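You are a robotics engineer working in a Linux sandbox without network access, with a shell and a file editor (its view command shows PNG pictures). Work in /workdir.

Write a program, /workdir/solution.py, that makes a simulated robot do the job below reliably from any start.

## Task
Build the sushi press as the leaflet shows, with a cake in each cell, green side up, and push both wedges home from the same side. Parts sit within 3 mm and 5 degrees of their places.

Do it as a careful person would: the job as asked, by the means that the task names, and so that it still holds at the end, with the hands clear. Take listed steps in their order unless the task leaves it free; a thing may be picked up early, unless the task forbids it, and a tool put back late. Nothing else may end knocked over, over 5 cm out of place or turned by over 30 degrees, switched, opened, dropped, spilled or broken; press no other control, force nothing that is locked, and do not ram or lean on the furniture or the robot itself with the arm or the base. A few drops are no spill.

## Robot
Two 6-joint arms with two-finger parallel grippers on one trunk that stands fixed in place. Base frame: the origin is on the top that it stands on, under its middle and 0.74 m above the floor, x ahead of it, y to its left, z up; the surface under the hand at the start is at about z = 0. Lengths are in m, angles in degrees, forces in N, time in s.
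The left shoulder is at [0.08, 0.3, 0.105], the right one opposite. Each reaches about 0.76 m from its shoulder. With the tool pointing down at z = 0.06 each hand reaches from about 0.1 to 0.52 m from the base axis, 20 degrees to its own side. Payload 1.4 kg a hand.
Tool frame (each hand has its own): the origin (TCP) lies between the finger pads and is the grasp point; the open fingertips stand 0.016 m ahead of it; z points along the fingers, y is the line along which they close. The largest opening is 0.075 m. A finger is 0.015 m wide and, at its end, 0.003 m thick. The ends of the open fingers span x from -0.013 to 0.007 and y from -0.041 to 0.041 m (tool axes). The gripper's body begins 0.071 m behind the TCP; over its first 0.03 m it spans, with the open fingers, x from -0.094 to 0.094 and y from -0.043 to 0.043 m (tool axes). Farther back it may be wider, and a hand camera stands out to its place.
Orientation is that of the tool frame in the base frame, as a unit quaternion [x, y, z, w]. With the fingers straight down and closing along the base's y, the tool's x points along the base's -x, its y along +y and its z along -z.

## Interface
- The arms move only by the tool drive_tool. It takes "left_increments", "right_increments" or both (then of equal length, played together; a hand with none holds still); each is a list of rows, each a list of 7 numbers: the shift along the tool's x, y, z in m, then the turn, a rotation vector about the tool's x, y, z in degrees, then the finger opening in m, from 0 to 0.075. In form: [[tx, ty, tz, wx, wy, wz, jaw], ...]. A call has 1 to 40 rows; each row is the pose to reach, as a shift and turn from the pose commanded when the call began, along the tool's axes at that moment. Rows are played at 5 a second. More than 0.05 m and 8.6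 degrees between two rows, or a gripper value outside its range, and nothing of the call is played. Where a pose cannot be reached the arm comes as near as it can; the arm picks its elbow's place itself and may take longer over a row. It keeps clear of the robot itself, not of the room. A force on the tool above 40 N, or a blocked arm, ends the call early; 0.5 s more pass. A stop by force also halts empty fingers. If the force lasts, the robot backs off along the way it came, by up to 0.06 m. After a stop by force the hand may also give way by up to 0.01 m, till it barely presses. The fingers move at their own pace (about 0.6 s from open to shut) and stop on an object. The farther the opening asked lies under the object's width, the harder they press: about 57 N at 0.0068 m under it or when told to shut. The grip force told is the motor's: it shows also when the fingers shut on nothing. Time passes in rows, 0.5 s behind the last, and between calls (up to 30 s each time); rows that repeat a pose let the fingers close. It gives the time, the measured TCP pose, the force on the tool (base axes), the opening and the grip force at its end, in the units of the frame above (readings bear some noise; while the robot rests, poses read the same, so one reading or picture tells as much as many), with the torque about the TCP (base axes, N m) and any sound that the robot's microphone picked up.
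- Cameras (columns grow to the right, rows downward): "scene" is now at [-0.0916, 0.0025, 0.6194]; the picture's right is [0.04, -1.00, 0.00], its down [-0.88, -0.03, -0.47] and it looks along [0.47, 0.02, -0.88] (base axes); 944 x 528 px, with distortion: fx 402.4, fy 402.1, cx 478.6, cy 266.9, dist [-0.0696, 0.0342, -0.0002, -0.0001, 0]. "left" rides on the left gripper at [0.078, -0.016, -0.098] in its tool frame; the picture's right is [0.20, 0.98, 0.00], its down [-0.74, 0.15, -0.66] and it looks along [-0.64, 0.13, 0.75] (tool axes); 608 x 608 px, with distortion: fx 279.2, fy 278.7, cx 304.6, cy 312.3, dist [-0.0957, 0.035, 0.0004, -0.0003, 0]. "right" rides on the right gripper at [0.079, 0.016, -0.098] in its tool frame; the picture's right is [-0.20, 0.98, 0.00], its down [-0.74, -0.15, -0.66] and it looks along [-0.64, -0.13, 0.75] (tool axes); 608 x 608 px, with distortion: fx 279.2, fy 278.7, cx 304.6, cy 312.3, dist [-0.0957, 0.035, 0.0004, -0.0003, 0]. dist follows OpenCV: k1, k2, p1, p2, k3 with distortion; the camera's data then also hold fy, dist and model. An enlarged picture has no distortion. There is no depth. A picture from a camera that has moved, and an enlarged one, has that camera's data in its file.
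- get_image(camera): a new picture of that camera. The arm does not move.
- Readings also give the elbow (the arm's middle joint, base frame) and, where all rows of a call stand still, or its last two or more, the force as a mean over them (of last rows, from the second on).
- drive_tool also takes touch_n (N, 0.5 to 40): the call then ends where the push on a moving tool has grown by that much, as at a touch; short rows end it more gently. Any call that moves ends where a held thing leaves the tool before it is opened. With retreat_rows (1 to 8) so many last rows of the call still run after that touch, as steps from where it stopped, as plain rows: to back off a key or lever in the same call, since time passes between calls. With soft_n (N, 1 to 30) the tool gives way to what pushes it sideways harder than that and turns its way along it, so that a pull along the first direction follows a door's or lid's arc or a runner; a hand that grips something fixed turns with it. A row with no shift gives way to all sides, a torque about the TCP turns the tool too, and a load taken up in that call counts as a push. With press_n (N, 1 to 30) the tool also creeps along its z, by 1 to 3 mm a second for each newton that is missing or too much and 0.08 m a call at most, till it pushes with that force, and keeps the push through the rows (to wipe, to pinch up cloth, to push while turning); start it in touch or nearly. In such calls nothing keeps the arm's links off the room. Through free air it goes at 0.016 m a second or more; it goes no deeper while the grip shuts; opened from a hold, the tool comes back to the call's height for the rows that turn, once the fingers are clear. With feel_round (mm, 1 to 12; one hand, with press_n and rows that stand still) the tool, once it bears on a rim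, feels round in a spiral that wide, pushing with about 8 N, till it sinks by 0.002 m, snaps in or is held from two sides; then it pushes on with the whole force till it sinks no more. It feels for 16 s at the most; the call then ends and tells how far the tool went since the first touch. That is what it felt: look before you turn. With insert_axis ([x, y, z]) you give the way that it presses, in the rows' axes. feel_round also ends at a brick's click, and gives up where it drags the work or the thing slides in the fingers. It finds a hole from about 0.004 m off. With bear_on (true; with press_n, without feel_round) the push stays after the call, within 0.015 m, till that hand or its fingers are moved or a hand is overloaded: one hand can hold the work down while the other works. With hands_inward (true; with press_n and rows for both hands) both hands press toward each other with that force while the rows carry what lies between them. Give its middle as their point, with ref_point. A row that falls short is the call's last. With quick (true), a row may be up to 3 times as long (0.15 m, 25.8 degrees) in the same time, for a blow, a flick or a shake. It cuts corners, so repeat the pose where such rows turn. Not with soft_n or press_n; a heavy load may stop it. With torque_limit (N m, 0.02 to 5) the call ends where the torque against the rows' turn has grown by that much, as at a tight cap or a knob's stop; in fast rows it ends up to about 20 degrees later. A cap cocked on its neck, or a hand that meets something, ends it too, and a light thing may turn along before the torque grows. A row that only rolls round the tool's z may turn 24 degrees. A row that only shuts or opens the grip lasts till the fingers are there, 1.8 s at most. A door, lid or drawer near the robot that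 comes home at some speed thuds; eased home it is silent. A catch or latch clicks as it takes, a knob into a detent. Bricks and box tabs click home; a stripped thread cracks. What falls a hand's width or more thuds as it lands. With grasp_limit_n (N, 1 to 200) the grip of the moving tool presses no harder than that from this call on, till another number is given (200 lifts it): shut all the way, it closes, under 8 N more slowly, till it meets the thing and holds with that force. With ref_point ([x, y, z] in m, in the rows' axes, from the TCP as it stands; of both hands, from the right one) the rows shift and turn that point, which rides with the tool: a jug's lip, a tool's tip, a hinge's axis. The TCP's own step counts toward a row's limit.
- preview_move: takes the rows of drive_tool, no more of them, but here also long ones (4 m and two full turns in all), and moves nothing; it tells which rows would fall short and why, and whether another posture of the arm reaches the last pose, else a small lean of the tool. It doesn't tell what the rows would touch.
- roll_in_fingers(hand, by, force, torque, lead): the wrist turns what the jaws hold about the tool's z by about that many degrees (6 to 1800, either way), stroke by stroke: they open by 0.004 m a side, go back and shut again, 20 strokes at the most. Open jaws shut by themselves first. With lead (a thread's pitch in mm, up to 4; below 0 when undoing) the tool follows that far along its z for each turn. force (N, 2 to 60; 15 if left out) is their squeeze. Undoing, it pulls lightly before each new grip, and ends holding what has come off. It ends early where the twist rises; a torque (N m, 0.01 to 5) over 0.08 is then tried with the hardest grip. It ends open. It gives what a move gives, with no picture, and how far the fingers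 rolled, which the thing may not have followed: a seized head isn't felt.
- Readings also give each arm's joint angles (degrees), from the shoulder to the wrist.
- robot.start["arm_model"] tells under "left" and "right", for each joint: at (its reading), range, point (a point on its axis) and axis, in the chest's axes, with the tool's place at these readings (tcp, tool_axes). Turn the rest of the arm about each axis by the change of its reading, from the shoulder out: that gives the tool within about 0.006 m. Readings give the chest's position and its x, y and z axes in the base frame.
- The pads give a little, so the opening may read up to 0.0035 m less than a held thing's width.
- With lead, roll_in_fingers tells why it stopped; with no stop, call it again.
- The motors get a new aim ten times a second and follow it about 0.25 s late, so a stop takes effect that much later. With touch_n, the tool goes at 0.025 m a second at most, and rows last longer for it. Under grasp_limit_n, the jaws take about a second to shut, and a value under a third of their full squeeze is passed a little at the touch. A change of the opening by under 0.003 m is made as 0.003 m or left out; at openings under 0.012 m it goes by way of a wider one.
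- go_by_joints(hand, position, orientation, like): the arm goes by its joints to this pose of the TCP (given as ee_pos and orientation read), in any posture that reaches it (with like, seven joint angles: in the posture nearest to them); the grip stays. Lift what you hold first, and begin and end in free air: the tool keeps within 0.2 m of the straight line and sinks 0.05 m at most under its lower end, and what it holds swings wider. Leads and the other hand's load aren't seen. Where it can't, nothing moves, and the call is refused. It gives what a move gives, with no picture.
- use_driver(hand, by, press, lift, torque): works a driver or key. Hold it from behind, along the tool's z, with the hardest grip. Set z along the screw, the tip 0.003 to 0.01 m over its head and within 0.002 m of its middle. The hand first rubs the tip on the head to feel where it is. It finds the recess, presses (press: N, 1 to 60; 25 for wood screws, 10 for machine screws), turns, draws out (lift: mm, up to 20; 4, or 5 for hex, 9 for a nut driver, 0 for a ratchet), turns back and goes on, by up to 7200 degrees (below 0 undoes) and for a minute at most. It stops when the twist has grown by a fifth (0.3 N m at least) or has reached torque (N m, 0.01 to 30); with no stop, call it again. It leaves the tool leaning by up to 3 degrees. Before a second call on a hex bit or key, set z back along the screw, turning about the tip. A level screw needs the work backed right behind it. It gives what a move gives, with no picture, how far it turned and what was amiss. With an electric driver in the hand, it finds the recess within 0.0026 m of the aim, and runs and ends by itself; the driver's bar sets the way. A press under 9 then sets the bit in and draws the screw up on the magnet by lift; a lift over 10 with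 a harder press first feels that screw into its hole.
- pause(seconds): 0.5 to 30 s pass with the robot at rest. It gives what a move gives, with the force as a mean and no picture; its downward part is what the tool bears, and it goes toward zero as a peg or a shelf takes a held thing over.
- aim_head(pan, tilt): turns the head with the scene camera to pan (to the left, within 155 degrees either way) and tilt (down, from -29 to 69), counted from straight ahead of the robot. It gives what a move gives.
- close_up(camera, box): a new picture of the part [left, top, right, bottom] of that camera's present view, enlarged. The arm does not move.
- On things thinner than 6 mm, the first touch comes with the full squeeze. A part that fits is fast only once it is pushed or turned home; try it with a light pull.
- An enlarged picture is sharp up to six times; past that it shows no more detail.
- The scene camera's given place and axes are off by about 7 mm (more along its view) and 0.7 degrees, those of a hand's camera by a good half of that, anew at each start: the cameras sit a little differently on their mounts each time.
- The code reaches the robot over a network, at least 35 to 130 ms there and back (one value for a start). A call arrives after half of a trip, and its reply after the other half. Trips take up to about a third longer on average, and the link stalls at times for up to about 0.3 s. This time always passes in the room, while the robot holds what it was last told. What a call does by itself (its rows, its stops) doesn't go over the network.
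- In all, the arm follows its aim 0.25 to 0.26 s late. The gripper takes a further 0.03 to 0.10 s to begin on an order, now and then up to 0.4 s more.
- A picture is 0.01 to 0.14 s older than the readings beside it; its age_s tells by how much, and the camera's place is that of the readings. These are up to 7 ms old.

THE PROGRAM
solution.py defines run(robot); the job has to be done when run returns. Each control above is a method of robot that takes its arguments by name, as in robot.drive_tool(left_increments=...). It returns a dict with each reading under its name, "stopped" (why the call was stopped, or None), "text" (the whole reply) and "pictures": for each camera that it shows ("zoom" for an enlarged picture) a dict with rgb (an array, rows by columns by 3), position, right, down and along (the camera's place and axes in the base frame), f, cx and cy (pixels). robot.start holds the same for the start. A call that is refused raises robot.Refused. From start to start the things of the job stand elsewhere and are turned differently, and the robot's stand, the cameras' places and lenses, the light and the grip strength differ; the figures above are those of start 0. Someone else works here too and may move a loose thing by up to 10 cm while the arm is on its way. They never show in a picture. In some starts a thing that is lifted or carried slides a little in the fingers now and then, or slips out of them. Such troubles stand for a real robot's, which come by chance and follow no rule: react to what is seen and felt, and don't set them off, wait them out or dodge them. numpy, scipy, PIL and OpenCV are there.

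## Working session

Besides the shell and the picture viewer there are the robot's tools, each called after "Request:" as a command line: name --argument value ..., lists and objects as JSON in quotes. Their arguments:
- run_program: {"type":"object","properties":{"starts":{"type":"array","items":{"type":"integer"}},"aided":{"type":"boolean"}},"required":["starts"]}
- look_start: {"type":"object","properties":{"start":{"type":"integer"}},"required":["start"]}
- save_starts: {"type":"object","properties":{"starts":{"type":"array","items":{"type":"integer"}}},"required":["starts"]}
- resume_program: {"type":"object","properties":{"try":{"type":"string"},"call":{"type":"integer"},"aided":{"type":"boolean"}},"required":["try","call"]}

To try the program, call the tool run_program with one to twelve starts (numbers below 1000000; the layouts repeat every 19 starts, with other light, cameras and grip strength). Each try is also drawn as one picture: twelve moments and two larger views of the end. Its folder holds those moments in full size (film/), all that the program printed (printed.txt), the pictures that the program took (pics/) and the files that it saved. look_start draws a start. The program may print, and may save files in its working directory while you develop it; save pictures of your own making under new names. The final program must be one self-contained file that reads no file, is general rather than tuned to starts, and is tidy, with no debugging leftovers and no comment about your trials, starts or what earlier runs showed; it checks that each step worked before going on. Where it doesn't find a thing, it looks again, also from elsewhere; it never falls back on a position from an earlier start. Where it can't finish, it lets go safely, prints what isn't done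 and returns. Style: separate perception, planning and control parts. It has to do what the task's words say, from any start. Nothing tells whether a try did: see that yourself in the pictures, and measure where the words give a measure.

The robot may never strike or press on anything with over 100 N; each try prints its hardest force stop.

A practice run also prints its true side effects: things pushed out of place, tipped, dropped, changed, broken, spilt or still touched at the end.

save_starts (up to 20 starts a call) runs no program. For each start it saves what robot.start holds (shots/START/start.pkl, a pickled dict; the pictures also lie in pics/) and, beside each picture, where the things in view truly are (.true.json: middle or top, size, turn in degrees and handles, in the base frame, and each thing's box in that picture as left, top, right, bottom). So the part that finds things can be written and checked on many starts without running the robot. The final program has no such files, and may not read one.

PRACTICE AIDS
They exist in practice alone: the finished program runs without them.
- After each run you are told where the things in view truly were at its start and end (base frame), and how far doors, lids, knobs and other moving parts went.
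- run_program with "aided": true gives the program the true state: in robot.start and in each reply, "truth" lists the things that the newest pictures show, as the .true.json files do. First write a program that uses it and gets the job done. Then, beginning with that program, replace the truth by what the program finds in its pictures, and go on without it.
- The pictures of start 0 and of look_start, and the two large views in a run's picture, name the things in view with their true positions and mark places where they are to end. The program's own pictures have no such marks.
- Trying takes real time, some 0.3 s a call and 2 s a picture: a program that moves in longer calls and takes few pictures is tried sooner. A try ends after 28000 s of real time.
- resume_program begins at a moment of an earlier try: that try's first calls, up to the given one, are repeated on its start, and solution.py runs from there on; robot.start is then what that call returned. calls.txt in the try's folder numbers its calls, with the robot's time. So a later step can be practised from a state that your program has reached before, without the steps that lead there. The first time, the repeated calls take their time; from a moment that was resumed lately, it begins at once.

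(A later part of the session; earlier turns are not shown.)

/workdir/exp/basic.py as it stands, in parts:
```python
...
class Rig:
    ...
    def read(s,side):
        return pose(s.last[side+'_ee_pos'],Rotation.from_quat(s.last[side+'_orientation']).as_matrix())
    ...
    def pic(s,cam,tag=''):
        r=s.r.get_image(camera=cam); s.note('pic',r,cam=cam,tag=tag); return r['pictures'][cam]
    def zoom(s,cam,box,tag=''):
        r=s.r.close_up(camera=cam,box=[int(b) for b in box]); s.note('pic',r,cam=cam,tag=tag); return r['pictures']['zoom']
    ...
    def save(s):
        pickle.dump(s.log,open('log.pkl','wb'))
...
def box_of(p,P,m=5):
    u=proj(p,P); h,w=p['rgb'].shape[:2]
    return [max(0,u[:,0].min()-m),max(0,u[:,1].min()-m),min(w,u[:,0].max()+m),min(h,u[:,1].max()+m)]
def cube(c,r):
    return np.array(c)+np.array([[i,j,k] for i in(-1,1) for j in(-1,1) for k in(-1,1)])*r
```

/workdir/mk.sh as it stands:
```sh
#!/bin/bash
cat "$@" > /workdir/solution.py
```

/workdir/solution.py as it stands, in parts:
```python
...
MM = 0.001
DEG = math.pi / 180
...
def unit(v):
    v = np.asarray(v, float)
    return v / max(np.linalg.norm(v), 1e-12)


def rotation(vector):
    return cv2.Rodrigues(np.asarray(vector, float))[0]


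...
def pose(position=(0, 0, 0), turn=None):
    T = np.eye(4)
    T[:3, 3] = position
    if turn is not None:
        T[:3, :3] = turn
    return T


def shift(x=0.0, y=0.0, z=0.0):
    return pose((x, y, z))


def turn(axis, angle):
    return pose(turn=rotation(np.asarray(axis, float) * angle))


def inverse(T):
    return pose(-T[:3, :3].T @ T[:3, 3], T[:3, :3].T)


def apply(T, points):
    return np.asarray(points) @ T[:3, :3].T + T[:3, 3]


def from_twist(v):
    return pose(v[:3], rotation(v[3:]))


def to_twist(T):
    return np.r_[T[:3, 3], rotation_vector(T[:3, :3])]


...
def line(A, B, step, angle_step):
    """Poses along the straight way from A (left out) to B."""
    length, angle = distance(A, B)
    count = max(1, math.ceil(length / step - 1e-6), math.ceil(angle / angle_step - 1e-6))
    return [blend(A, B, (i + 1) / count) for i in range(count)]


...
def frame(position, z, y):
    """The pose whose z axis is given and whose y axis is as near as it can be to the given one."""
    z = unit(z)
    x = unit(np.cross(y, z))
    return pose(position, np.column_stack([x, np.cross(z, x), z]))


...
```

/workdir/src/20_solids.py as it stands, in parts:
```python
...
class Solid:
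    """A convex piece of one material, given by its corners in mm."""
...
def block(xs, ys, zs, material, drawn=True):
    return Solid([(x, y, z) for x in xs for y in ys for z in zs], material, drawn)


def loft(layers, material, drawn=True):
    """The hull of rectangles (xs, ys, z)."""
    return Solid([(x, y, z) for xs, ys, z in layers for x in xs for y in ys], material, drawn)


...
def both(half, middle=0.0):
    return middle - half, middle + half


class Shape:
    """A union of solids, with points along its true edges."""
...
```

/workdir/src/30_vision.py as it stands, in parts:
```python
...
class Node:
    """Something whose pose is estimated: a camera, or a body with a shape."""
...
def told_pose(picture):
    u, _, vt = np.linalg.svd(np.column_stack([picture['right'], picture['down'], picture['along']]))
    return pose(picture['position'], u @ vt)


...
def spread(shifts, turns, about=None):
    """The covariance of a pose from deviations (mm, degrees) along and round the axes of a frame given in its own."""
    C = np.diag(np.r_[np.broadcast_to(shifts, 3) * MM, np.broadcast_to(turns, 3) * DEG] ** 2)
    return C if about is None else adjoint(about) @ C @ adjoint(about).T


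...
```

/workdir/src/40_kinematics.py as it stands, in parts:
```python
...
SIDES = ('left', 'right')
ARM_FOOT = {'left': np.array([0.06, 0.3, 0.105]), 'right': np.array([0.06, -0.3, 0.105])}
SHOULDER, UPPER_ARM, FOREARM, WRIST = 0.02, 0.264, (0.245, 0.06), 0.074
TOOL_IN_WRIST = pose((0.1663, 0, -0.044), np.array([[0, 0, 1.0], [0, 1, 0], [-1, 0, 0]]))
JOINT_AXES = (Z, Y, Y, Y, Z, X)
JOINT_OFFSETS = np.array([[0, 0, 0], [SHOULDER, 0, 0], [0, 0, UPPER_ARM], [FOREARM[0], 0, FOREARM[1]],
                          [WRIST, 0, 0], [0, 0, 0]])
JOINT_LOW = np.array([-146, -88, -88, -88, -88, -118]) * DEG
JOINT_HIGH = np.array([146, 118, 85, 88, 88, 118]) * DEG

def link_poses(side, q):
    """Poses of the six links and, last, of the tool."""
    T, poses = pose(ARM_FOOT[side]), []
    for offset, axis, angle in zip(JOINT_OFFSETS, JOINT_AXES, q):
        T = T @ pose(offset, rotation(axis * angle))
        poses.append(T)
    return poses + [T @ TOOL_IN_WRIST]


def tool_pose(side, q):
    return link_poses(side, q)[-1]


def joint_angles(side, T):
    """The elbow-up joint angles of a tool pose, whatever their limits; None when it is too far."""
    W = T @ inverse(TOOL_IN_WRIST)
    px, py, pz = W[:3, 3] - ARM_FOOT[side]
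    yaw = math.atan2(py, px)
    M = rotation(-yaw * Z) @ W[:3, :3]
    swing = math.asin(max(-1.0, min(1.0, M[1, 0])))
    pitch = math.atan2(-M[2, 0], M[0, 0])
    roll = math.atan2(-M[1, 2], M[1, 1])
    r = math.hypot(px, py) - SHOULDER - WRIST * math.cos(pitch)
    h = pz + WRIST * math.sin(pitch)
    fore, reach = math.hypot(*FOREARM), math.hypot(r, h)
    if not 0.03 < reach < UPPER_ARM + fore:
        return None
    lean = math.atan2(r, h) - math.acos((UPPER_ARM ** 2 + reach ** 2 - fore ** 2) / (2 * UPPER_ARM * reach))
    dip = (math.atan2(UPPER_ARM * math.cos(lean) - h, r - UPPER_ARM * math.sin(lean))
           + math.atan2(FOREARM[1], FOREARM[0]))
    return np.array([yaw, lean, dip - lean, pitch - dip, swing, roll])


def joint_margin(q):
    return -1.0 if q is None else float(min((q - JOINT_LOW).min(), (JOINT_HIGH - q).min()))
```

```bash
cd /workdir
python3 - <<'E'
import re
s=open('/workdir/src/40_kinematics.py').read()
i=s.index('def link_poses')
s=s[:i]+'''def link_poses(side, q):
    """Poses of the six links and, last, of the tool."""
    T, poses = pose(ARM_FOOT[side]), []
    for offset, axis, angle in zip(JOINT_OFFSETS, JOINT_AXES, q):
        T = T @ pose(offset, rotation(axis * angle))
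        poses.append(T)
    return poses + [T @ TOOL_IN_WRIST]


def tool_pose(side, q):
    return link_poses(side, q)[-1]


def joint_angles(side, T):
    """The elbow-up joint angles of tool poses, whatever their limits; NaN where a pose is too far."""
    W = T @ inverse(TOOL_IN_WRIST)
    px, py, pz = np.moveaxis(W[..., :3, 3] - ARM_FOOT[side], -1, 0)
    yaw = np.arctan2(py, px)
    c, s = np.cos(yaw)[..., None], np.sin(yaw)[..., None]
    ahead, aside = c * W[..., 0, :3] + s * W[..., 1, :3], c * W[..., 1, :3] - s * W[..., 0, :3]
    swing = np.arcsin(np.clip(aside[..., 0], -1, 1))
    pitch = np.arctan2(-W[..., 2, 0], ahead[..., 0])
    roll = np.arctan2(-aside[..., 2], aside[..., 1])
    r = np.hypot(px, py) - SHOULDER - WRIST * np.cos(pitch)
    h = pz + WRIST * np.sin(pitch)
    fore, reach = math.hypot(*FOREARM), np.hypot(r, h)
    cosine = (UPPER_ARM ** 2 + reach ** 2 - fore ** 2) / (2 * UPPER_ARM * np.maximum(reach, 1e-6))
    lean = np.arctan2(r, h) - np.arccos(np.where(np.abs(cosine) < 1, cosine, np.nan))
    dip = np.arctan2(UPPER_ARM * np.cos(lean) - h, r - UPPER_ARM * np.sin(lean)) + math.atan2(FOREARM[1], FOREARM[0])
    return np.stack([yaw, lean, dip - lean, pitch - dip, swing, roll], -1)


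def joint_margin(q):
    return np.nan_to_num(np.minimum(q - JOINT_LOW, JOINT_HIGH - q).min(-1), nan=-1.0)


class Calibration:
    """Where an arm truly is for given joint readings, learnt from what its camera sees (a Kalman filter).

    The state holds the joints' zero errors, the foot's pose error, the camera's mounting error and the joints' sag.
    """
    DEVIATIONS = np.r_[[1.6 * DEG] * 6, [7 * MM] * 3, [0.8 * DEG] * 3, [3 * MM] * 3, [0.35 * DEG] * 3, [0.12 * DEG] * 3]
    MASSES = ((1, (0, 0, 0.13), 1.0), (2, (0.125, 0, 0.05), 0.9), (3, (0.06, 0, 0.02), 0.75), (5, (0.09, 0, -0.015), 0.75))
    MOUNT = slice(12, 18)

    def __init__(self, side, mount):
        self.side, self.told_mount = side, mount
        self.state, self.covariance = np.zeros(21), np.diag(self.DEVIATIONS ** 2)
        self.rest, self.rest_at = np.zeros(6), np.zeros(6)

    def _foot(self, state):
        return pose(ARM_FOOT[self.side]) @ from_twist(state[6:12]) @ pose(-ARM_FOOT[self.side])

    def _loads(self, q):
        links = link_poses(self.side, q)
        outward = links[0][:3, 0]
        return np.array([sum(9.81 * mass * (apply(links[k], centre) - links[j][:3, 3]) @ outward
                             for k, centre, mass in self.MASSES if k >= j) for j in (1, 2, 3)]) - (5, 5, 0)

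    def _model(self, q, state, loads):
        return self._foot(state) @ tool_pose(self.side, q + state[:6] + np.r_[0, state[18:] * loads, 0, 0])

    def mount(self):
        return self.told_mount @ from_twist(self.state[self.MOUNT])

    def tool(self, q):
        """The true tool pose. What the model left unexplained at the last picture counts near that posture."""
        near = math.exp(-(np.linalg.norm(q - self.rest_at) / (25 * DEG)) ** 2)
        return self._model(q, self.state, self._loads(q)) @ from_twist(near * self.rest)

    def links(self, q):
        foot = self._foot(self.state)
        return [foot @ T for T in link_poses(self.side, q + self.state[:6])]

    def rough_joints(self, T):
        return joint_angles(self.side, inverse(self._foot(self.state)) @ T) - self.state[:6]

    def joints(self, T):
        q = goal = self.rough_joints(T)
        for _ in range(2):
            if np.isfinite(q).all():
                q = q + np.nan_to_num(goal - self.rough_joints(self.tool(q)))
        return q

    def _camera(self, q):
        """The camera's pose by the model, and its derivative by the state."""
        loads = self._loads(q)

        def at(state):
            return self._model(q, state, loads) @ self.told_mount @ from_twist(state[self.MOUNT])
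        C = at(self.state)
        return C, np.column_stack([to_twist(inverse(C) @ at(self.state + 1e-5 * e)) / 1e-5 for e in np.eye(21)])

    def camera_covariance(self, q):
        H = self._camera(q)[1]
        return H @ self.covariance @ H.T + spread(1.0, 0.25)

    def _update(self, H, error, covariance):
        gain = self.covariance @ H.T @ np.linalg.inv(H @ self.covariance @ H.T + covariance)
        self.state = self.state + gain @ error
        self.covariance = (np.eye(21) - gain @ H) @ self.covariance

    def learn_mount(self, mount, covariance):
        self._update(np.eye(21)[self.MOUNT], to_twist(inverse(self.mount()) @ mount), covariance)

    def learn(self, q, camera, covariance):
        C, H = self._camera(q)
        self._update(H, to_twist(inverse(C) @ camera), covariance + spread(0.6, 0.15))
        self.rest_at = q
        self.rest = to_twist(inverse(self._model(q, self.state, self._loads(q))) @ camera @ inverse(self.mount()))

'''
open('/workdir/src/40_kinematics.py','w').write(s)
E
cat > src/22_robot_shapes.py <<'E'

# ======================================================================================
# Perception: the robot's own shape (mm, in the frames of its links)
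# ======================================================================================
def skin(solids, spacing):
    """Points over the surface of solids."""
    points = []
    for solid in solids:
        for a, b, c in solid.corners[ConvexHull(solid.corners).simplices]:
            n = math.ceil(max(np.linalg.norm(e) for e in (b - a, c - b, a - c)) / spacing * 1.5)
            i, j = np.triu_indices(n + 1)
            points.append(a + np.outer(i / n, b - a) + np.outer((j - i) / n, c - a))
    points = np.vstack(points)
    first = np.unique(np.round(points / spacing), axis=0, return_index=True)[1]
    return np.vstack([points[first]] + [solid.corners for solid in solids])


def finger_solids(sign):
    """A finger whose pad lies in the plane y = 0."""
    layers = [((-4, 7), 3, 16), ((-18, 7), 7, 0), ((-39, 7), 14, -20), ((-60, 7), 21, -35),
              ((-97, 7), 28, -49), ((-97, 7), 28, -70)]
    layers = [(xs, (0, sign * thickness), z) for xs, thickness, z in layers]
    return [loft(layers[:3], HAND), loft(layers[2:4], HAND), loft(layers[3:], HAND)]


def round_rod(radius, centre, zs, material):
    return Solid([(centre[0] + radius * math.cos(a), centre[1] + radius * math.sin(a), z)
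                  for a in (np.arange(8) + 0.5) * math.pi / 4 for z in zs], material)


FINGERS = {sign: Shape(finger_solids(sign), None) for sign in (1, -1)}
PALM = Shape([block((-97, 7), both(46), (-87, -62), HAND), block((-100, -70), both(16), (-110, -87), HAND),
              round_rod(31, (-44, 0), (-190, -87), HAND), block((-15, 85), both(20), (-130, -113), HAND)], None)
CAMERA_BODY = Shape([block(both(22), both(22), (-28, -1), HAND)], None)
LINKS = {0: Shape([block((-45, 60), both(48), (-105, 40), HAND)], None),
         1: Shape([block(both(34), both(34), (30, 200), HAND), block(both(42), both(52), (190, 305), HAND)], None),
         2: Shape([block((-40, 75), both(52), (-40, 95), HAND), block((70, 285), both(38), (25, 95), HAND)], None),
         3: Shape([block((-35, 110), both(36), (-35, 100), HAND)], None)}
ROBOT_STAND = Shape([block((-130, 50), both(50), (0, 700), HAND)]
                    + [block((22, 98), both(102, y), (0, 12), HAND) for y in (300, -300)], None)

E
cat > src/50_space.py <<'E'

# ======================================================================================
# Planning: clearance and paths
# ======================================================================================
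SIGHT = 30 * MM
CARRY_HEIGHT = 60 * MM
FLOOR = Shape([block(both(2000), both(2000), (-500, 0), TABLE)], None)


class Cloud:
    """Points that ride on a moving frame, with a ball round them."""

    def __init__(self, points):
        self.points = np.asarray(points, np.float32)
        self.centre = (self.points.min(0) + self.points.max(0)) / 2
        self.radius = float(np.linalg.norm(self.points - self.centre, axis=1).max())


FINGER_CLOUDS = {sign: [Cloud(skin(shape.solids[:1], 4 * MM)), Cloud(skin(shape.solids[1:], 8 * MM))]
                 for sign, shape in FINGERS.items()}
PALM_CLOUD, CAMERA_CLOUD = Cloud(skin(PALM.solids, 12 * MM)), Cloud(skin(CAMERA_BODY.solids, 8 * MM))
LINK_CLOUDS = {k: Cloud(skin(shape.solids, 25 * MM)) for k, shape in LINKS.items() if k >= 2}


class Space:
    """Obstacles as convex solids. Gaps are measured to their faces' planes, so they err on the safe side."""

    def __init__(self, nodes):
        most = max(node.shape.planes.shape[1] for node in nodes)
        stack = []
        for node in nodes:
            planes = node.shape.planes @ inverse(node.T)
            stack.append(np.concatenate([planes] + [planes[:, :1]] * (most - planes.shape[1]), 1))
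        self.planes = np.concatenate(stack).transpose(1, 0, 2).astype(np.float32)

    def gap(self, clouds):
        """The least gap to clouds given as (pose, cloud), up to SIGHT."""
        centres = np.array([T[:3, :3] @ cloud.centre + T[:3, 3] for T, cloud in clouds], np.float32)
        rough = (self.planes[..., :3] @ centres.T + self.planes[..., 3:]).max(0)
        least = SIGHT
        for (T, cloud), gaps in zip(clouds, rough.T):
            near = np.nonzero(gaps < cloud.radius + least)[0]
            if len(near):
                planes = self.planes[:, near] @ T.astype(np.float32)
                least = min(least, float((planes[..., :3] @ cloud.points.T + planes[..., 3:]).max(0).min()))
        return least


def hand_frames(T, jaw, mount):
    """Poses of the two fingers, the palm and the camera."""
    return T @ shift(y=jaw / 2), T @ shift(y=-jaw / 2), T, T @ mount


def hand_nodes(T, jaw, mount):
    return [Node(*pair) for pair in zip(hand_frames(T, jaw, mount), (FINGERS[1], FINGERS[-1], PALM, CAMERA_BODY))]


def hand_clouds(T, jaw, mount):
    plus, minus, palm, camera = hand_frames(T, jaw, mount)
    return ([(plus, c) for c in FINGER_CLOUDS[1]] + [(minus, c) for c in FINGER_CLOUDS[-1]]
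            + [(palm, PALM_CLOUD), (camera, CAMERA_CLOUD)])


def lowest(clouds):
    return min(float((cloud.points @ T[2, :3]).min() + T[2, 3]) for T, cloud in clouds)


OWN_LINKS = {k: Space([Node(np.eye(4), LINKS[k])]) for k in (0, 1, 2)}


class Mover:
    """One arm, with its jaws at some opening and perhaps a load, among obstacles."""

    def __init__(self, calibration, space, jaw, load=None):
        self.calibration, self.space, self.jaw, self.load = calibration, space, jaw, load
        self.mount = calibration.mount()

    def clouds(self, T):
        carried = [(T @ self.load[0], self.load[1])] if self.load else []
        return hand_clouds(T, self.jaw, self.mount) + carried

    def measure(self, q):
        """The least gap to the obstacles, to the arm itself, and the height of the hand's lowest point."""
        links = self.calibration.links(q)
        clouds = self.clouds(links[-1])
        gap = self.space.gap(clouds + [(links[k], cloud) for k, cloud in LINK_CLOUDS.items()])
        own = SIGHT
        for k, space in OWN_LINKS.items():
            back = inverse(links[k])
            own = min(own, space.gap([(back @ T, cloud) for T, cloud in clouds]))
        return gap, own, lowest(clouds)

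    def gap(self, q):
        if joint_margin(q) < 0.5 * DEG:
            return -1.0
        gap, own, _ = self.measure(q)
        return min(gap, own - 2 * MM)

    def is_free(self, q, margin):
        if joint_margin(q) < 1.5 * DEG:
            return False
        gap, own, height = self.measure(q)
        return gap >= margin and own >= 8 * MM and height >= CARRY_HEIGHT

    def straight(self, A, B, step=8 * MM):
        """Joint angles along the tool's straight way; None where that leaves the arm's range."""
        qs = self.calibration.rough_joints(np.array([A] + line(A, B, step, 3 * DEG)))
        if joint_margin(qs).min() < 0.5 * DEG or np.abs(np.diff(qs, axis=0)).max() > 15 * DEG:
            return None
        return qs

    def way_out(self, q, margin):
        """A short straight way from a tight spot into free air, as joint angles; None if there is none."""
        if self.is_free(q, margin):
            return [q]
        T = self.calibration.links(q)[-1]
        home = unit((ARM_FOOT[self.calibration.side] - T[:3, 3]) * (1, 1, 0))
        tight = min(self.gap(q) - 0.7 * MM, 4 * MM)
        options = [(up + 0.8 * abs(back) + 0.9 * abs(front) + 0.0012 * lean, up, back, front, lean)
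                   for up in (0, 0.015, 0.03, 0.05, 0.075, 0.1) for back in (0, 0.03, 0.07, 0.12, -0.04)
                   for front in (0, 0.04, 0.09) for lean in (0, 12, 25)]
        for _, up, back, front, lean in sorted(options)[1:]:
            end = pose(T[:3, 3] + up * Z + back * home - front * X, rotation(np.cross(Z, home) * lean * DEG) @ T[:3, :3])
            if self.is_free(self.calibration.rough_joints(end), margin):
                qs = self.straight(T, end)
                if qs is not None and all(self.gap(step) >= tight for step in qs[1:]):
                    return [q] + list(qs[1:])
        return None

    def sweeps_free(self, a, b, margin):
        count = math.ceil(travel(a, b) / (1.6 * margin))
        order = sorted(range(1, count), key=lambda i: -(i & -i))
        return all(self.is_free(a + (b - a) * i / count, margin) for i in order)

    def connect(self, a, b, margin, tries=400):
        """A path between two free postures: straight in the joints, else by two random trees; shortened."""
        if self.sweeps_free(a, b, margin):
            return [a, b]
        rng = np.random.default_rng(1)
        trees = [[(a, None)], [(b, None)]]
        for attempt in range(tries):
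            grown, other = trees[attempt % 2], trees[1 - attempt % 2]
            width = min(1.0, 0.3 + attempt / 60) * np.array([25, 30, 30, 35, 30, 40]) * DEG
            goal = np.clip(a + (b - a) * rng.random() + rng.normal(size=6) * width - np.array([0, 12, 0, 10, 0, 0]) * DEG,
                           JOINT_LOW + 3 * DEG, JOINT_HIGH - 3 * DEG)
            near = min(grown, key=lambda node: travel(node[0], goal))
            goal = near[0] + (goal - near[0]) * min(1.0, 0.25 / travel(near[0], goal))
            if not (self.is_free(goal, margin) and self.sweeps_free(near[0], goal, margin)):
                continue
            grown.append((goal, near))
            for mate in sorted(other, key=lambda node: travel(node[0], goal))[:2]:
                if self.sweeps_free(goal, mate[0], margin):
                    path = branch(grown[-1])[::-1] + branch(mate)
                    return self.shorten(path if attempt % 2 == 0 else path[::-1], margin, rng)
        return None

    def shorten(self, path, margin, rng):
        for _ in range(25):
            i, j = sorted(rng.choice(len(path) - 1, 2, replace=False))
            a, b = (path[k] + (path[k + 1] - path[k]) * rng.random() for k in (i, j))
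            if self.sweeps_free(a, b, margin):
                path = path[:i + 1] + [a, b] + path[j + 1:]
        return path

    def path(self, a, b):
        """Joint angles from one posture to another, out of and into tight spots; None if no way is found."""
        for margin in (12 * MM, 7 * MM):
            leave, enter = self.way_out(a, margin), self.way_out(b, margin)
            middle = leave and enter and self.connect(leave[-1], enter[-1], margin)
            if middle:
                return leave[:-1] + middle + enter[-2::-1]
        return None


def travel(a, b):
    """About how far the hand's farthest point goes between two postures."""
    return float(np.linalg.norm((b - a) * (0.5, 0.45, 0.4, 0.27, 0.2, 0.16))) + 1e-9


def branch(node):
    return [node[0]] + (branch(node[1]) if node[1] else [])

E
cat > exp/e3.py <<'E'
def run(robot):
    g=Rig(robot)
    tr={}
    for t in robot.start['truth']: tr.setdefault(t['name'],[]).append(t)
    TT=lambda t: pose(t['centre'],rotation(Z*t['yaw']*DEG))
    obs=[Node(np.eye(4),FLOOR),Node(np.eye(4),ROBOT_STAND),Node(np.eye(4),Shape([block((540,800),(-300,200),(0,270),0)],None))]
    for t in robot.start['truth']:
        obs.append(Node(TT(t),Shape([block(*[both(s*500) for s in t['size']],0)],None)))
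    cal={s:Calibration(s,inverse(g.read(s))@told_pose(robot.start['pictures'][s])) for s in SIDES}
    rng=np.random.default_rng(0)
    def look(side,c,r,az,el,d,tag):
        other=[s for s in SIDES if s!=side][0]
        Lk=link_poses(other,joint_angles(other,g.cmd[other]))
        sp=Space(obs+[Node(Lk[k],LINKS[k]) for k in LINKS]+hand_nodes(Lk[-1],.075,cal[other].mount()))
        mv=Mover(cal[side],sp,.075)
        for k in range(3000):
            w=min(1,k/1500)
            a=(az+rng.normal()*25*w)*DEG; e=(el+abs(rng.normal())*15*w)*DEG
            eye=c+(d+.06*w*rng.random())*np.array([math.cos(e)*math.cos(a),math.cos(e)*math.sin(a),math.sin(e)])
            C=frame(eye,c-eye,rng.normal(size=3))@turn(X,-rng.uniform(15,38)*DEG)@turn(Y,rng.uniform(-25,25)*DEG)
            T=C@inverse(cal[side].mount()); q=joint_angles(side,T)
            if joint_margin(q)<4*DEG: continue
            gap,own,h=mv.measure(q)
            if gap<.022 or own<.015: continue
            t=time.time(); path=mv.path(joint_angles(side,g.cmd[side]),q)
            if path is None: continue
            print(tag,k,len(path),'%.1fs'%(time.time()-t),'el',e/DEG)
            P=[]
            for q0,q1 in zip(path,path[1:]):
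                n=math.ceil(max(travel(q0,q1)/.03,np.abs(q1-q0).sum()/8/DEG))
                P+=[tool_pose(side,q0+(q1-q0)*(i+1)/n) for i in range(n)]
            g.path(side,P+P[-1:]*2)
            p=g.pic(side,'raw_'+tag)
            g.zoom(side,box_of(p,cube(c,np.array(r)),14),tag)
            return
        print('no',tag,az,el)
    b=np.array(tr['sushi press base'][0]['centre'])*[1,1,0]
    w=np.array(tr['wedge'][0]['centre'])
    for az,el in((136,15),(-44,15),(180,80),(-134,20)): look('right',w,.022,az,el,.13,'wedge')
    c=np.array(tr['knotweed sushi cake'][0]['centre'])
    for az,el in((-29,15),(61,15),(-90,80)): look('right',c,.025,az,el,.13,'cake')
    l=np.array(tr['pressing lid'][0]['centre'])
    for az,el in((180,12),(-90,20),(180,70)): look('right',l,[.03,.07,.02],az,el,.16,'lid')
    look('right',l+[0,.06,0],.025,160,15,.12,'lid')
    r=np.array(tr['cross bar'][0]['centre'])
    for az,el in((180,30),(90,70)): look('right',r+[-.122,0,0],.02,az,el,.12,'bar')
    look('right',r,[.1,.02,.01],180,70,.2,'bar')
    for az,el in((180,15),(-135,45),(-90,60)): look('right',b+[-.033,-.1,.025],.02,az,el,.13,'base')
    for az,el in((180,5),(-135,20)): look('right',b+[0,-.122,.12],.018,az,el,.12,'base')
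    l=np.array(tr['long mould wall'][0]['centre'])
    look('left',l+[0,-.055,0],[.01,.04,.02],180,15,.13,'long')
    l=np.array(tr['thick end wall'][1]['centre'])
    look('left',l,[.01,.045,.02],180,12,.13,'end')
    l=np.array(tr['thin divider'][1]['centre'])
    look('left',l,[.045,.01,.02],-90,20,.13,'div')
    l=np.array(tr['sushi mould board'][0]['centre'])
    look('left',l,[.1,.1,.01],180,75,.24,'board')
    pickle.dump(robot.start['truth'],open('truth.pkl','wb'))
    g.save()
E
./mk.sh src/10* src/2* src/30* src/40* src/50* exp/basic.py exp/e3.py; time python3 -c "import solution"
```

```text
real	0m0.920s
user	0m0.773s
sys	0m0.186s
```

Request:
run_program --starts '[6]' --aided true

```text
start 6: the program ran to its end; ended at 0 s after 0 calls; force stops 0; side effects: none; picture: runs/007_start6/film.png
truly, at the start (base frame, m): sushi press base middle [0.375, -0.04, 0.07], turned -90.0 degrees; long mould wall middle [0.285, 0.267, 0.03], turned -84.0 degrees; thick end wall middle [0.169, 0.342, 0.019], turned -130.0 degrees; thin divider middle [0.439, 0.313, 0.027], turned 6.0 degrees; long mould wall middle [0.343, 0.273, 0.03], turned -84.0 degrees; thick end wall middle [0.254, 0.054, 0.019], turned -90.0 degrees; thin divider middle [0.445, 0.253, 0.027], turned 6.0 degrees; knotweed sushi cake middle [0.141, -0.132, 0.015], turned -119.0 degrees; knotweed sushi cake middle [0.485, -0.258, 0.023], turned 176.0 degrees; knotweed sushi cake middle [0.263, -0.537, 0.015], turned -102.0 degrees; pressing lid middle [0.353, -0.298, 0.027], turned -91.0 degrees; cross bar middle [0.373, -0.445, 0.015], turned -1.0 degrees; wedge middle [0.265, -0.134, 0.01], turned 46.0 degrees; wedge middle [0.466, -0.123, 0.01], turned -177.0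 degrees; sushi mould board middle [0.385, 0.277, 0.008], turned -84.0 degrees; sushi cake board middle [0.375, -0.337, 0.004], turned -91.0 degrees
truly, at the end (base frame, m): sushi press base middle [0.375, -0.04, 0.07], turned -90.0 degrees; long mould wall middle [0.285, 0.267, 0.03], turned -84.0 degrees; thick end wall middle [0.169, 0.342, 0.019], turned -130.0 degrees; thin divider middle [0.439, 0.313, 0.027], turned 6.0 degrees; long mould wall middle [0.343, 0.273, 0.03], turned -84.0 degrees; thick end wall middle [0.254, 0.054, 0.019], turned -90.0 degrees; thin divider middle [0.445, 0.253, 0.027], turned 6.0 degrees; knotweed sushi cake middle [0.141, -0.132, 0.015], turned -119.0 degrees; knotweed sushi cake middle [0.485, -0.258, 0.023], turned 176.0 degrees; knotweed sushi cake middle [0.263, -0.537, 0.015], turned -102.0 degrees; pressing lid middle [0.353, -0.298, 0.027], turned -91.0 degrees; cross bar middle [0.373, -0.445, 0.015], turned -1.0 degrees; wedge middle [0.265, -0.134, 0.01], turned 46.0 degrees; wedge middle [0.466, -0.123, 0.01], turned -177.0 degrees; sushi mould board middle [0.385, 0.277, 0.008], turned -84.0 degrees; sushi cake board middle [0.375, -0.337, 0.004], turned -91.0 degrees
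no wedge 136 15
no wedge -44 15
no wedge 180 80
no wedge -134 20
no cake -29 15
no cake 61 15
no cake -90 80
no lid 180 12
no lid -90 20
no lid 180 70
no lid 160 15
no bar 180 30
no bar 90 70
no bar 180 70
no base 180 15
no base -135 45
no base -90 60
no base 180 5
no base -135 20
no long 180 15
no end 180 12
no div -90 20
no board 180 75
```

```bash
cd /workdir && ls -R . | head -80 && cat mk.sh && cat src/10_geometry.py src/20_solids.py src/22_robot_shapes.py
```

```text
.:
dev
exp
mk.sh
pics
runs
shots
solution.py
src
start0

./dev:
a.png
b.png
cal6.pkl
f1.py
f2.py
f3.py
g1.py
m0.png
m1.png
m2.png
pmodels.py
tile.py
vlib.py

./exp:
basic.py
e1.py
e2.py
e3.py

./pics:

./runs:
002_start3
003_start10
004_start3
005_start6
006_start6
007_start6

./runs/002_start3:
calls.txt
film
film.png
pics
printed.txt
solution.py

./runs/002_start3/film:
00_0s.png
01_0s.png
02_0s.png
03_0s.png
04_0s.png
05_0s.png
06_2s.png
07_2s.png
08_2s.png
09_2s.png
10_2s.png
11_2s.png

./runs/002_start3/pics:
000_left.json
000_left.png
000_right.json
000_right.png
000_scene.json
000_scene.png
001_zoom.json
001_zoom.png
002_zoom.json
002_zoom.png
003_zoom.json
003_zoom.png
004_zoom.json
004_zoom.png
#!/bin/bash
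cat "$@" > /workdir/solution.py
import math
import time

import cv2
import numpy as np
from scipy import ndimage
from scipy.spatial import ConvexHull
from scipy.spatial.transform import Rotation

# ======================================================================================
# Geometry
# ======================================================================================
MM = 0.001
DEG = math.pi / 180
X, Y, Z = np.eye(3)


def unit(v):
    v = np.asarray(v, float)
    return v / max(np.linalg.norm(v), 1e-12)


def rotation(vector):
    return cv2.Rodrigues(np.asarray(vector, float))[0]


def rotation_vector(matrix):
    return Rotation.from_matrix(matrix).as_rotvec()


def pose(position=(0, 0, 0), turn=None):
    T = np.eye(4)
    T[:3, 3] = position
    if turn is not None:
        T[:3, :3] = turn
    return T


def shift(x=0.0, y=0.0, z=0.0):
    return pose((x, y, z))


def turn(axis, angle):
    return pose(turn=rotation(np.asarray(axis, float) * angle))


def inverse(T):
    return pose(-T[:3, :3].T @ T[:3, 3], T[:3, :3].T)


def apply(T, points):
    return np.asarray(points) @ T[:3, :3].T + T[:3, 3]


def from_twist(v):
    return pose(v[:3], rotation(v[3:]))


def to_twist(T):
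    return np.r_[T[:3, 3], rotation_vector(T[:3, :3])]


def distance(A, B):
    """Shift (m) and turn (rad) between two poses."""
    cosine = (np.trace(A[:3, :3].T @ B[:3, :3]) - 1) / 2
    return float(np.linalg.norm(A[:3, 3] - B[:3, 3])), math.acos(min(1.0, max(-1.0, cosine)))


def blend(A, B, share):
    spin = rotation_vector(A[:3, :3].T @ B[:3, :3])
    return pose(A[:3, 3] + share * (B[:3, 3] - A[:3, 3]), A[:3, :3] @ rotation(share * spin))


def line(A, B, step, angle_step):
    """Poses along the straight way from A (left out) to B."""
    length, angle = distance(A, B)
    count = max(1, math.ceil(length / step - 1e-6), math.ceil(angle / angle_step - 1e-6))
    return [blend(A, B, (i + 1) / count) for i in range(count)]


def moved(T, offset):
    return pose(T[:3, 3] + offset, T[:3, :3])


def frame(position, z, y):
    """The pose whose z axis is given and whose y axis is as near as it can be to the given one."""
    z = unit(z)
    x = unit(np.cross(y, z))
    return pose(position, np.column_stack([x, np.cross(z, x), z]))


# ======================================================================================
# Perception: shapes made of convex solids
# ======================================================================================
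UNKNOWN, PALE, ORANGE, DARK, BOARD, GREEN, RICE, TABLE, HAND, PAPER = range(10)


class Solid:
    """A convex piece of one material, given by its corners in mm."""

    def __init__(self, corners, material, drawn=True):
        corners = np.asarray(corners, float) * MM
        hull = ConvexHull(corners)
        self.raw = corners
        self.corners, self.material, self.drawn = corners[hull.vertices], material, drawn
        first = np.unique(np.round(hull.equations, 5) + 0.0, axis=0, return_index=True)[1]
        self.planes = hull.equations[first]

    def edges(self):
        on_face = np.abs(self.corners @ self.planes[:, :3].T + self.planes[:, 3]) < 1e-6
        shared = on_face.astype(int) @ on_face.T.astype(int)
        return [(self.corners[i], self.corners[j]) for i, j in zip(*np.nonzero(np.triu(shared, 1) >= 2))]


def block(xs, ys, zs, material, drawn=True):
    return Solid([(x, y, z) for x in xs for y in ys for z in zs], material, drawn)


def loft(layers, material, drawn=True):
    """The hull of rectangles (xs, ys, z)."""
    return Solid([(x, y, z) for xs, ys, z in layers for x in xs for y in ys], material, drawn)


def prism(outline, ys, material):
    """An outline in x and z, drawn out along y."""
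    return Solid([(x, y, z) for x, z in outline for y in ys], material)


def both(half, middle=0.0):
    return middle - half, middle + half


class Shape:
    """A union of solids, with points along its true edges."""

    def __init__(self, solids, spacing=2 * MM):
        self.solids = solids
        most = max(len(s.planes) for s in solids)
        self.planes = np.array([np.vstack([s.planes] + [s.planes[:1]] * (most - len(s.planes))) for s in solids])
        self.materials = np.array([s.material for s in solids])
        self.corners = np.vstack([s.corners for s in solids])
        self.low, self.high = self.corners.min(0), self.corners.max(0)
        self.centre, self.radius = (self.low + self.high) / 2, np.linalg.norm(self.high - self.low) / 2
        if spacing:
            self._find_edges(spacing)

    def material_at(self, points):
        inside = ((points @ self.planes[..., :3].reshape(-1, 3).T).reshape(len(points), *self.planes.shape[:2])
                  + self.planes[..., 3]).max(2) < 0
        return np.where(inside.any(1), self.materials[inside.argmax(1)], -1)

    def _find_edges(self, spacing):
        """Keeps the solids' edges that are creases or borders between materials in the union."""
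        angles = (np.arange(48) + 0.5) * 2 * math.pi / 48
        found, taken = [], set()
        for a, b in (edge for solid in self.solids if solid.drawn for edge in solid.edges()):
            length = np.linalg.norm(b - a)
            count, tangent = round(length / spacing - 0.2), (b - a) / length
            if count < 1:
                continue
            u = unit(np.cross(tangent, Z if abs(tangent[2]) < 0.9 else X))
            ring = np.outer(np.cos(angles), u) + np.outer(np.sin(angles), np.cross(tangent, u))
            points = a + np.outer((np.arange(count) + 0.5) / count, b - a)
            around = self.material_at((points[:, None] + 0.15 * MM * ring).reshape(-1, 3)).reshape(count, -1)
            for point, material in zip(points, around):
                full = material >= 0
                starts, ends = np.nonzero(full & ~np.roll(full, 1))[0], np.nonzero(full & ~np.roll(full, -1))[0]
                key = tuple(np.round(point / (0.5 * spacing))) + tuple(np.round(np.abs(tangent), 1)) + (full.sum(),)
                if len(starts) != 1 or key in taken:
                    continue
                i, j = starts[0], ends[0]
                if full.sum() != 24 or material[i] != material[j]:
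                    taken.add(key)
                    found.append((point, tangent, (unit(ring[i] + ring[i - 1]), unit(ring[j] + ring[(j + 1) % 48])),
                                  (-np.cross(tangent, ring[i]), np.cross(tangent, ring[j])),
                                  (material[i], material[j])))
        self.points, self.tangents, self.flanks, self.normals, self.flank_materials = map(np.array, zip(*found))

    def entry(self, T, eye, points, grow=0.0):
        """Where the rays from the eye enter the shape at pose T, in shares of the way to the points; and which solid."""
        back = inverse(T)
        origin, rays = apply(back, eye), (points - eye) @ T[:3, :3]
        share, which = np.full(len(points), np.inf), np.zeros(len(points), int)
        to_centre = self.centre - origin
        along = rays @ to_centre / np.linalg.norm(rays, axis=1)
        near = np.nonzero(to_centre @ to_centre - along ** 2 < (self.radius + 2 * abs(grow)) ** 2)[0]
        if len(near):
            gap = (grow - self.planes[..., :3] @ origin - self.planes[..., 3]).T.astype(np.float32)
            normals = self.planes[..., :3].transpose(1, 0, 2).astype(np.float32)
            rays = rays[near].astype(np.float32).T
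            enter = np.zeros((len(self.solids), len(near)), np.float32)
            leave = np.full_like(enter, np.inf)
            for normal, height in zip(normals, gap):
                rate = normal @ rays
                rate[np.abs(rate) < 1e-12] = 1e-12
                t = height[:, None] / rate
                np.maximum(enter, t, out=enter, where=rate < 0)
                np.minimum(leave, t, out=leave, where=rate > 0)
            enter[enter >= leave] = np.inf
            share[near], which[near] = enter.min(0), enter.argmin(0)
        return share, which


# ======================================================================================
# Perception: the robot's own shape (mm, in the frames of its links)
# ======================================================================================
def skin(solids, spacing):
    """Points over the surface of solids."""
    points = []
    for solid in solids:
        for a, b, c in solid.corners[ConvexHull(solid.corners).simplices]:
            n = math.ceil(max(np.linalg.norm(e) for e in (b - a, c - b, a - c)) / spacing * 1.5)
            i, j = np.triu_indices(n + 1)
            points.append(a + np.outer(i / n, b - a) + np.outer((j - i) / n, c - a))
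    points = np.vstack(points)
    first = np.unique(np.round(points / spacing), axis=0, return_index=True)[1]
    return np.vstack([points[first]] + [solid.corners for solid in solids])


def finger_solids(sign):
    """A finger whose pad lies in the plane y = 0."""
    layers = [((-4, 7), 3, 16), ((-18, 7), 7, 0), ((-39, 7), 14, -20), ((-60, 7), 21, -35),
              ((-97, 7), 28, -49), ((-97, 7), 28, -70)]
    layers = [(xs, (0, sign * thickness), z) for xs, thickness, z in layers]
    return [loft(layers[:3], HAND), loft(layers[2:4], HAND), loft(layers[3:], HAND)]


def round_rod(radius, centre, zs, material):
    return Solid([(centre[0] + radius * math.cos(a), centre[1] + radius * math.sin(a), z)
                  for a in (np.arange(8) + 0.5) * math.pi / 4 for z in zs], material)


FINGERS = {sign: Shape(finger_solids(sign), None) for sign in (1, -1)}
PALM = Shape([block((-97, 7), both(46), (-87, -62), HAND), block((-100, -70), both(16), (-110, -87), HAND),
              round_rod(31, (-44, 0), (-190, -87), HAND), block((-15, 85), both(20), (-130, -113), HAND)], None)
CAMERA_BODY = Shape([block(both(22), both(22), (-28, -1), HAND)], None)
LINKS = {0: Shape([block((-45, 60), both(48), (-105, 40), HAND)], None),
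         1: Shape([block(both(34), both(34), (30, 200), HAND), block(both(42), both(52), (190, 305), HAND)], None),
         2: Shape([block((-40, 75), both(52), (-40, 95), HAND), block((70, 285), both(38), (25, 95), HAND)], None),
         3: Shape([block((-35, 110), both(36), (-35, 100), HAND)], None)}
ROBOT_STAND = Shape([block((-130, 50), both(50), (0, 700), HAND)]
                    + [block((22, 98), both(102, y), (0, 12), HAND) for y in (300, -300)], None)
```

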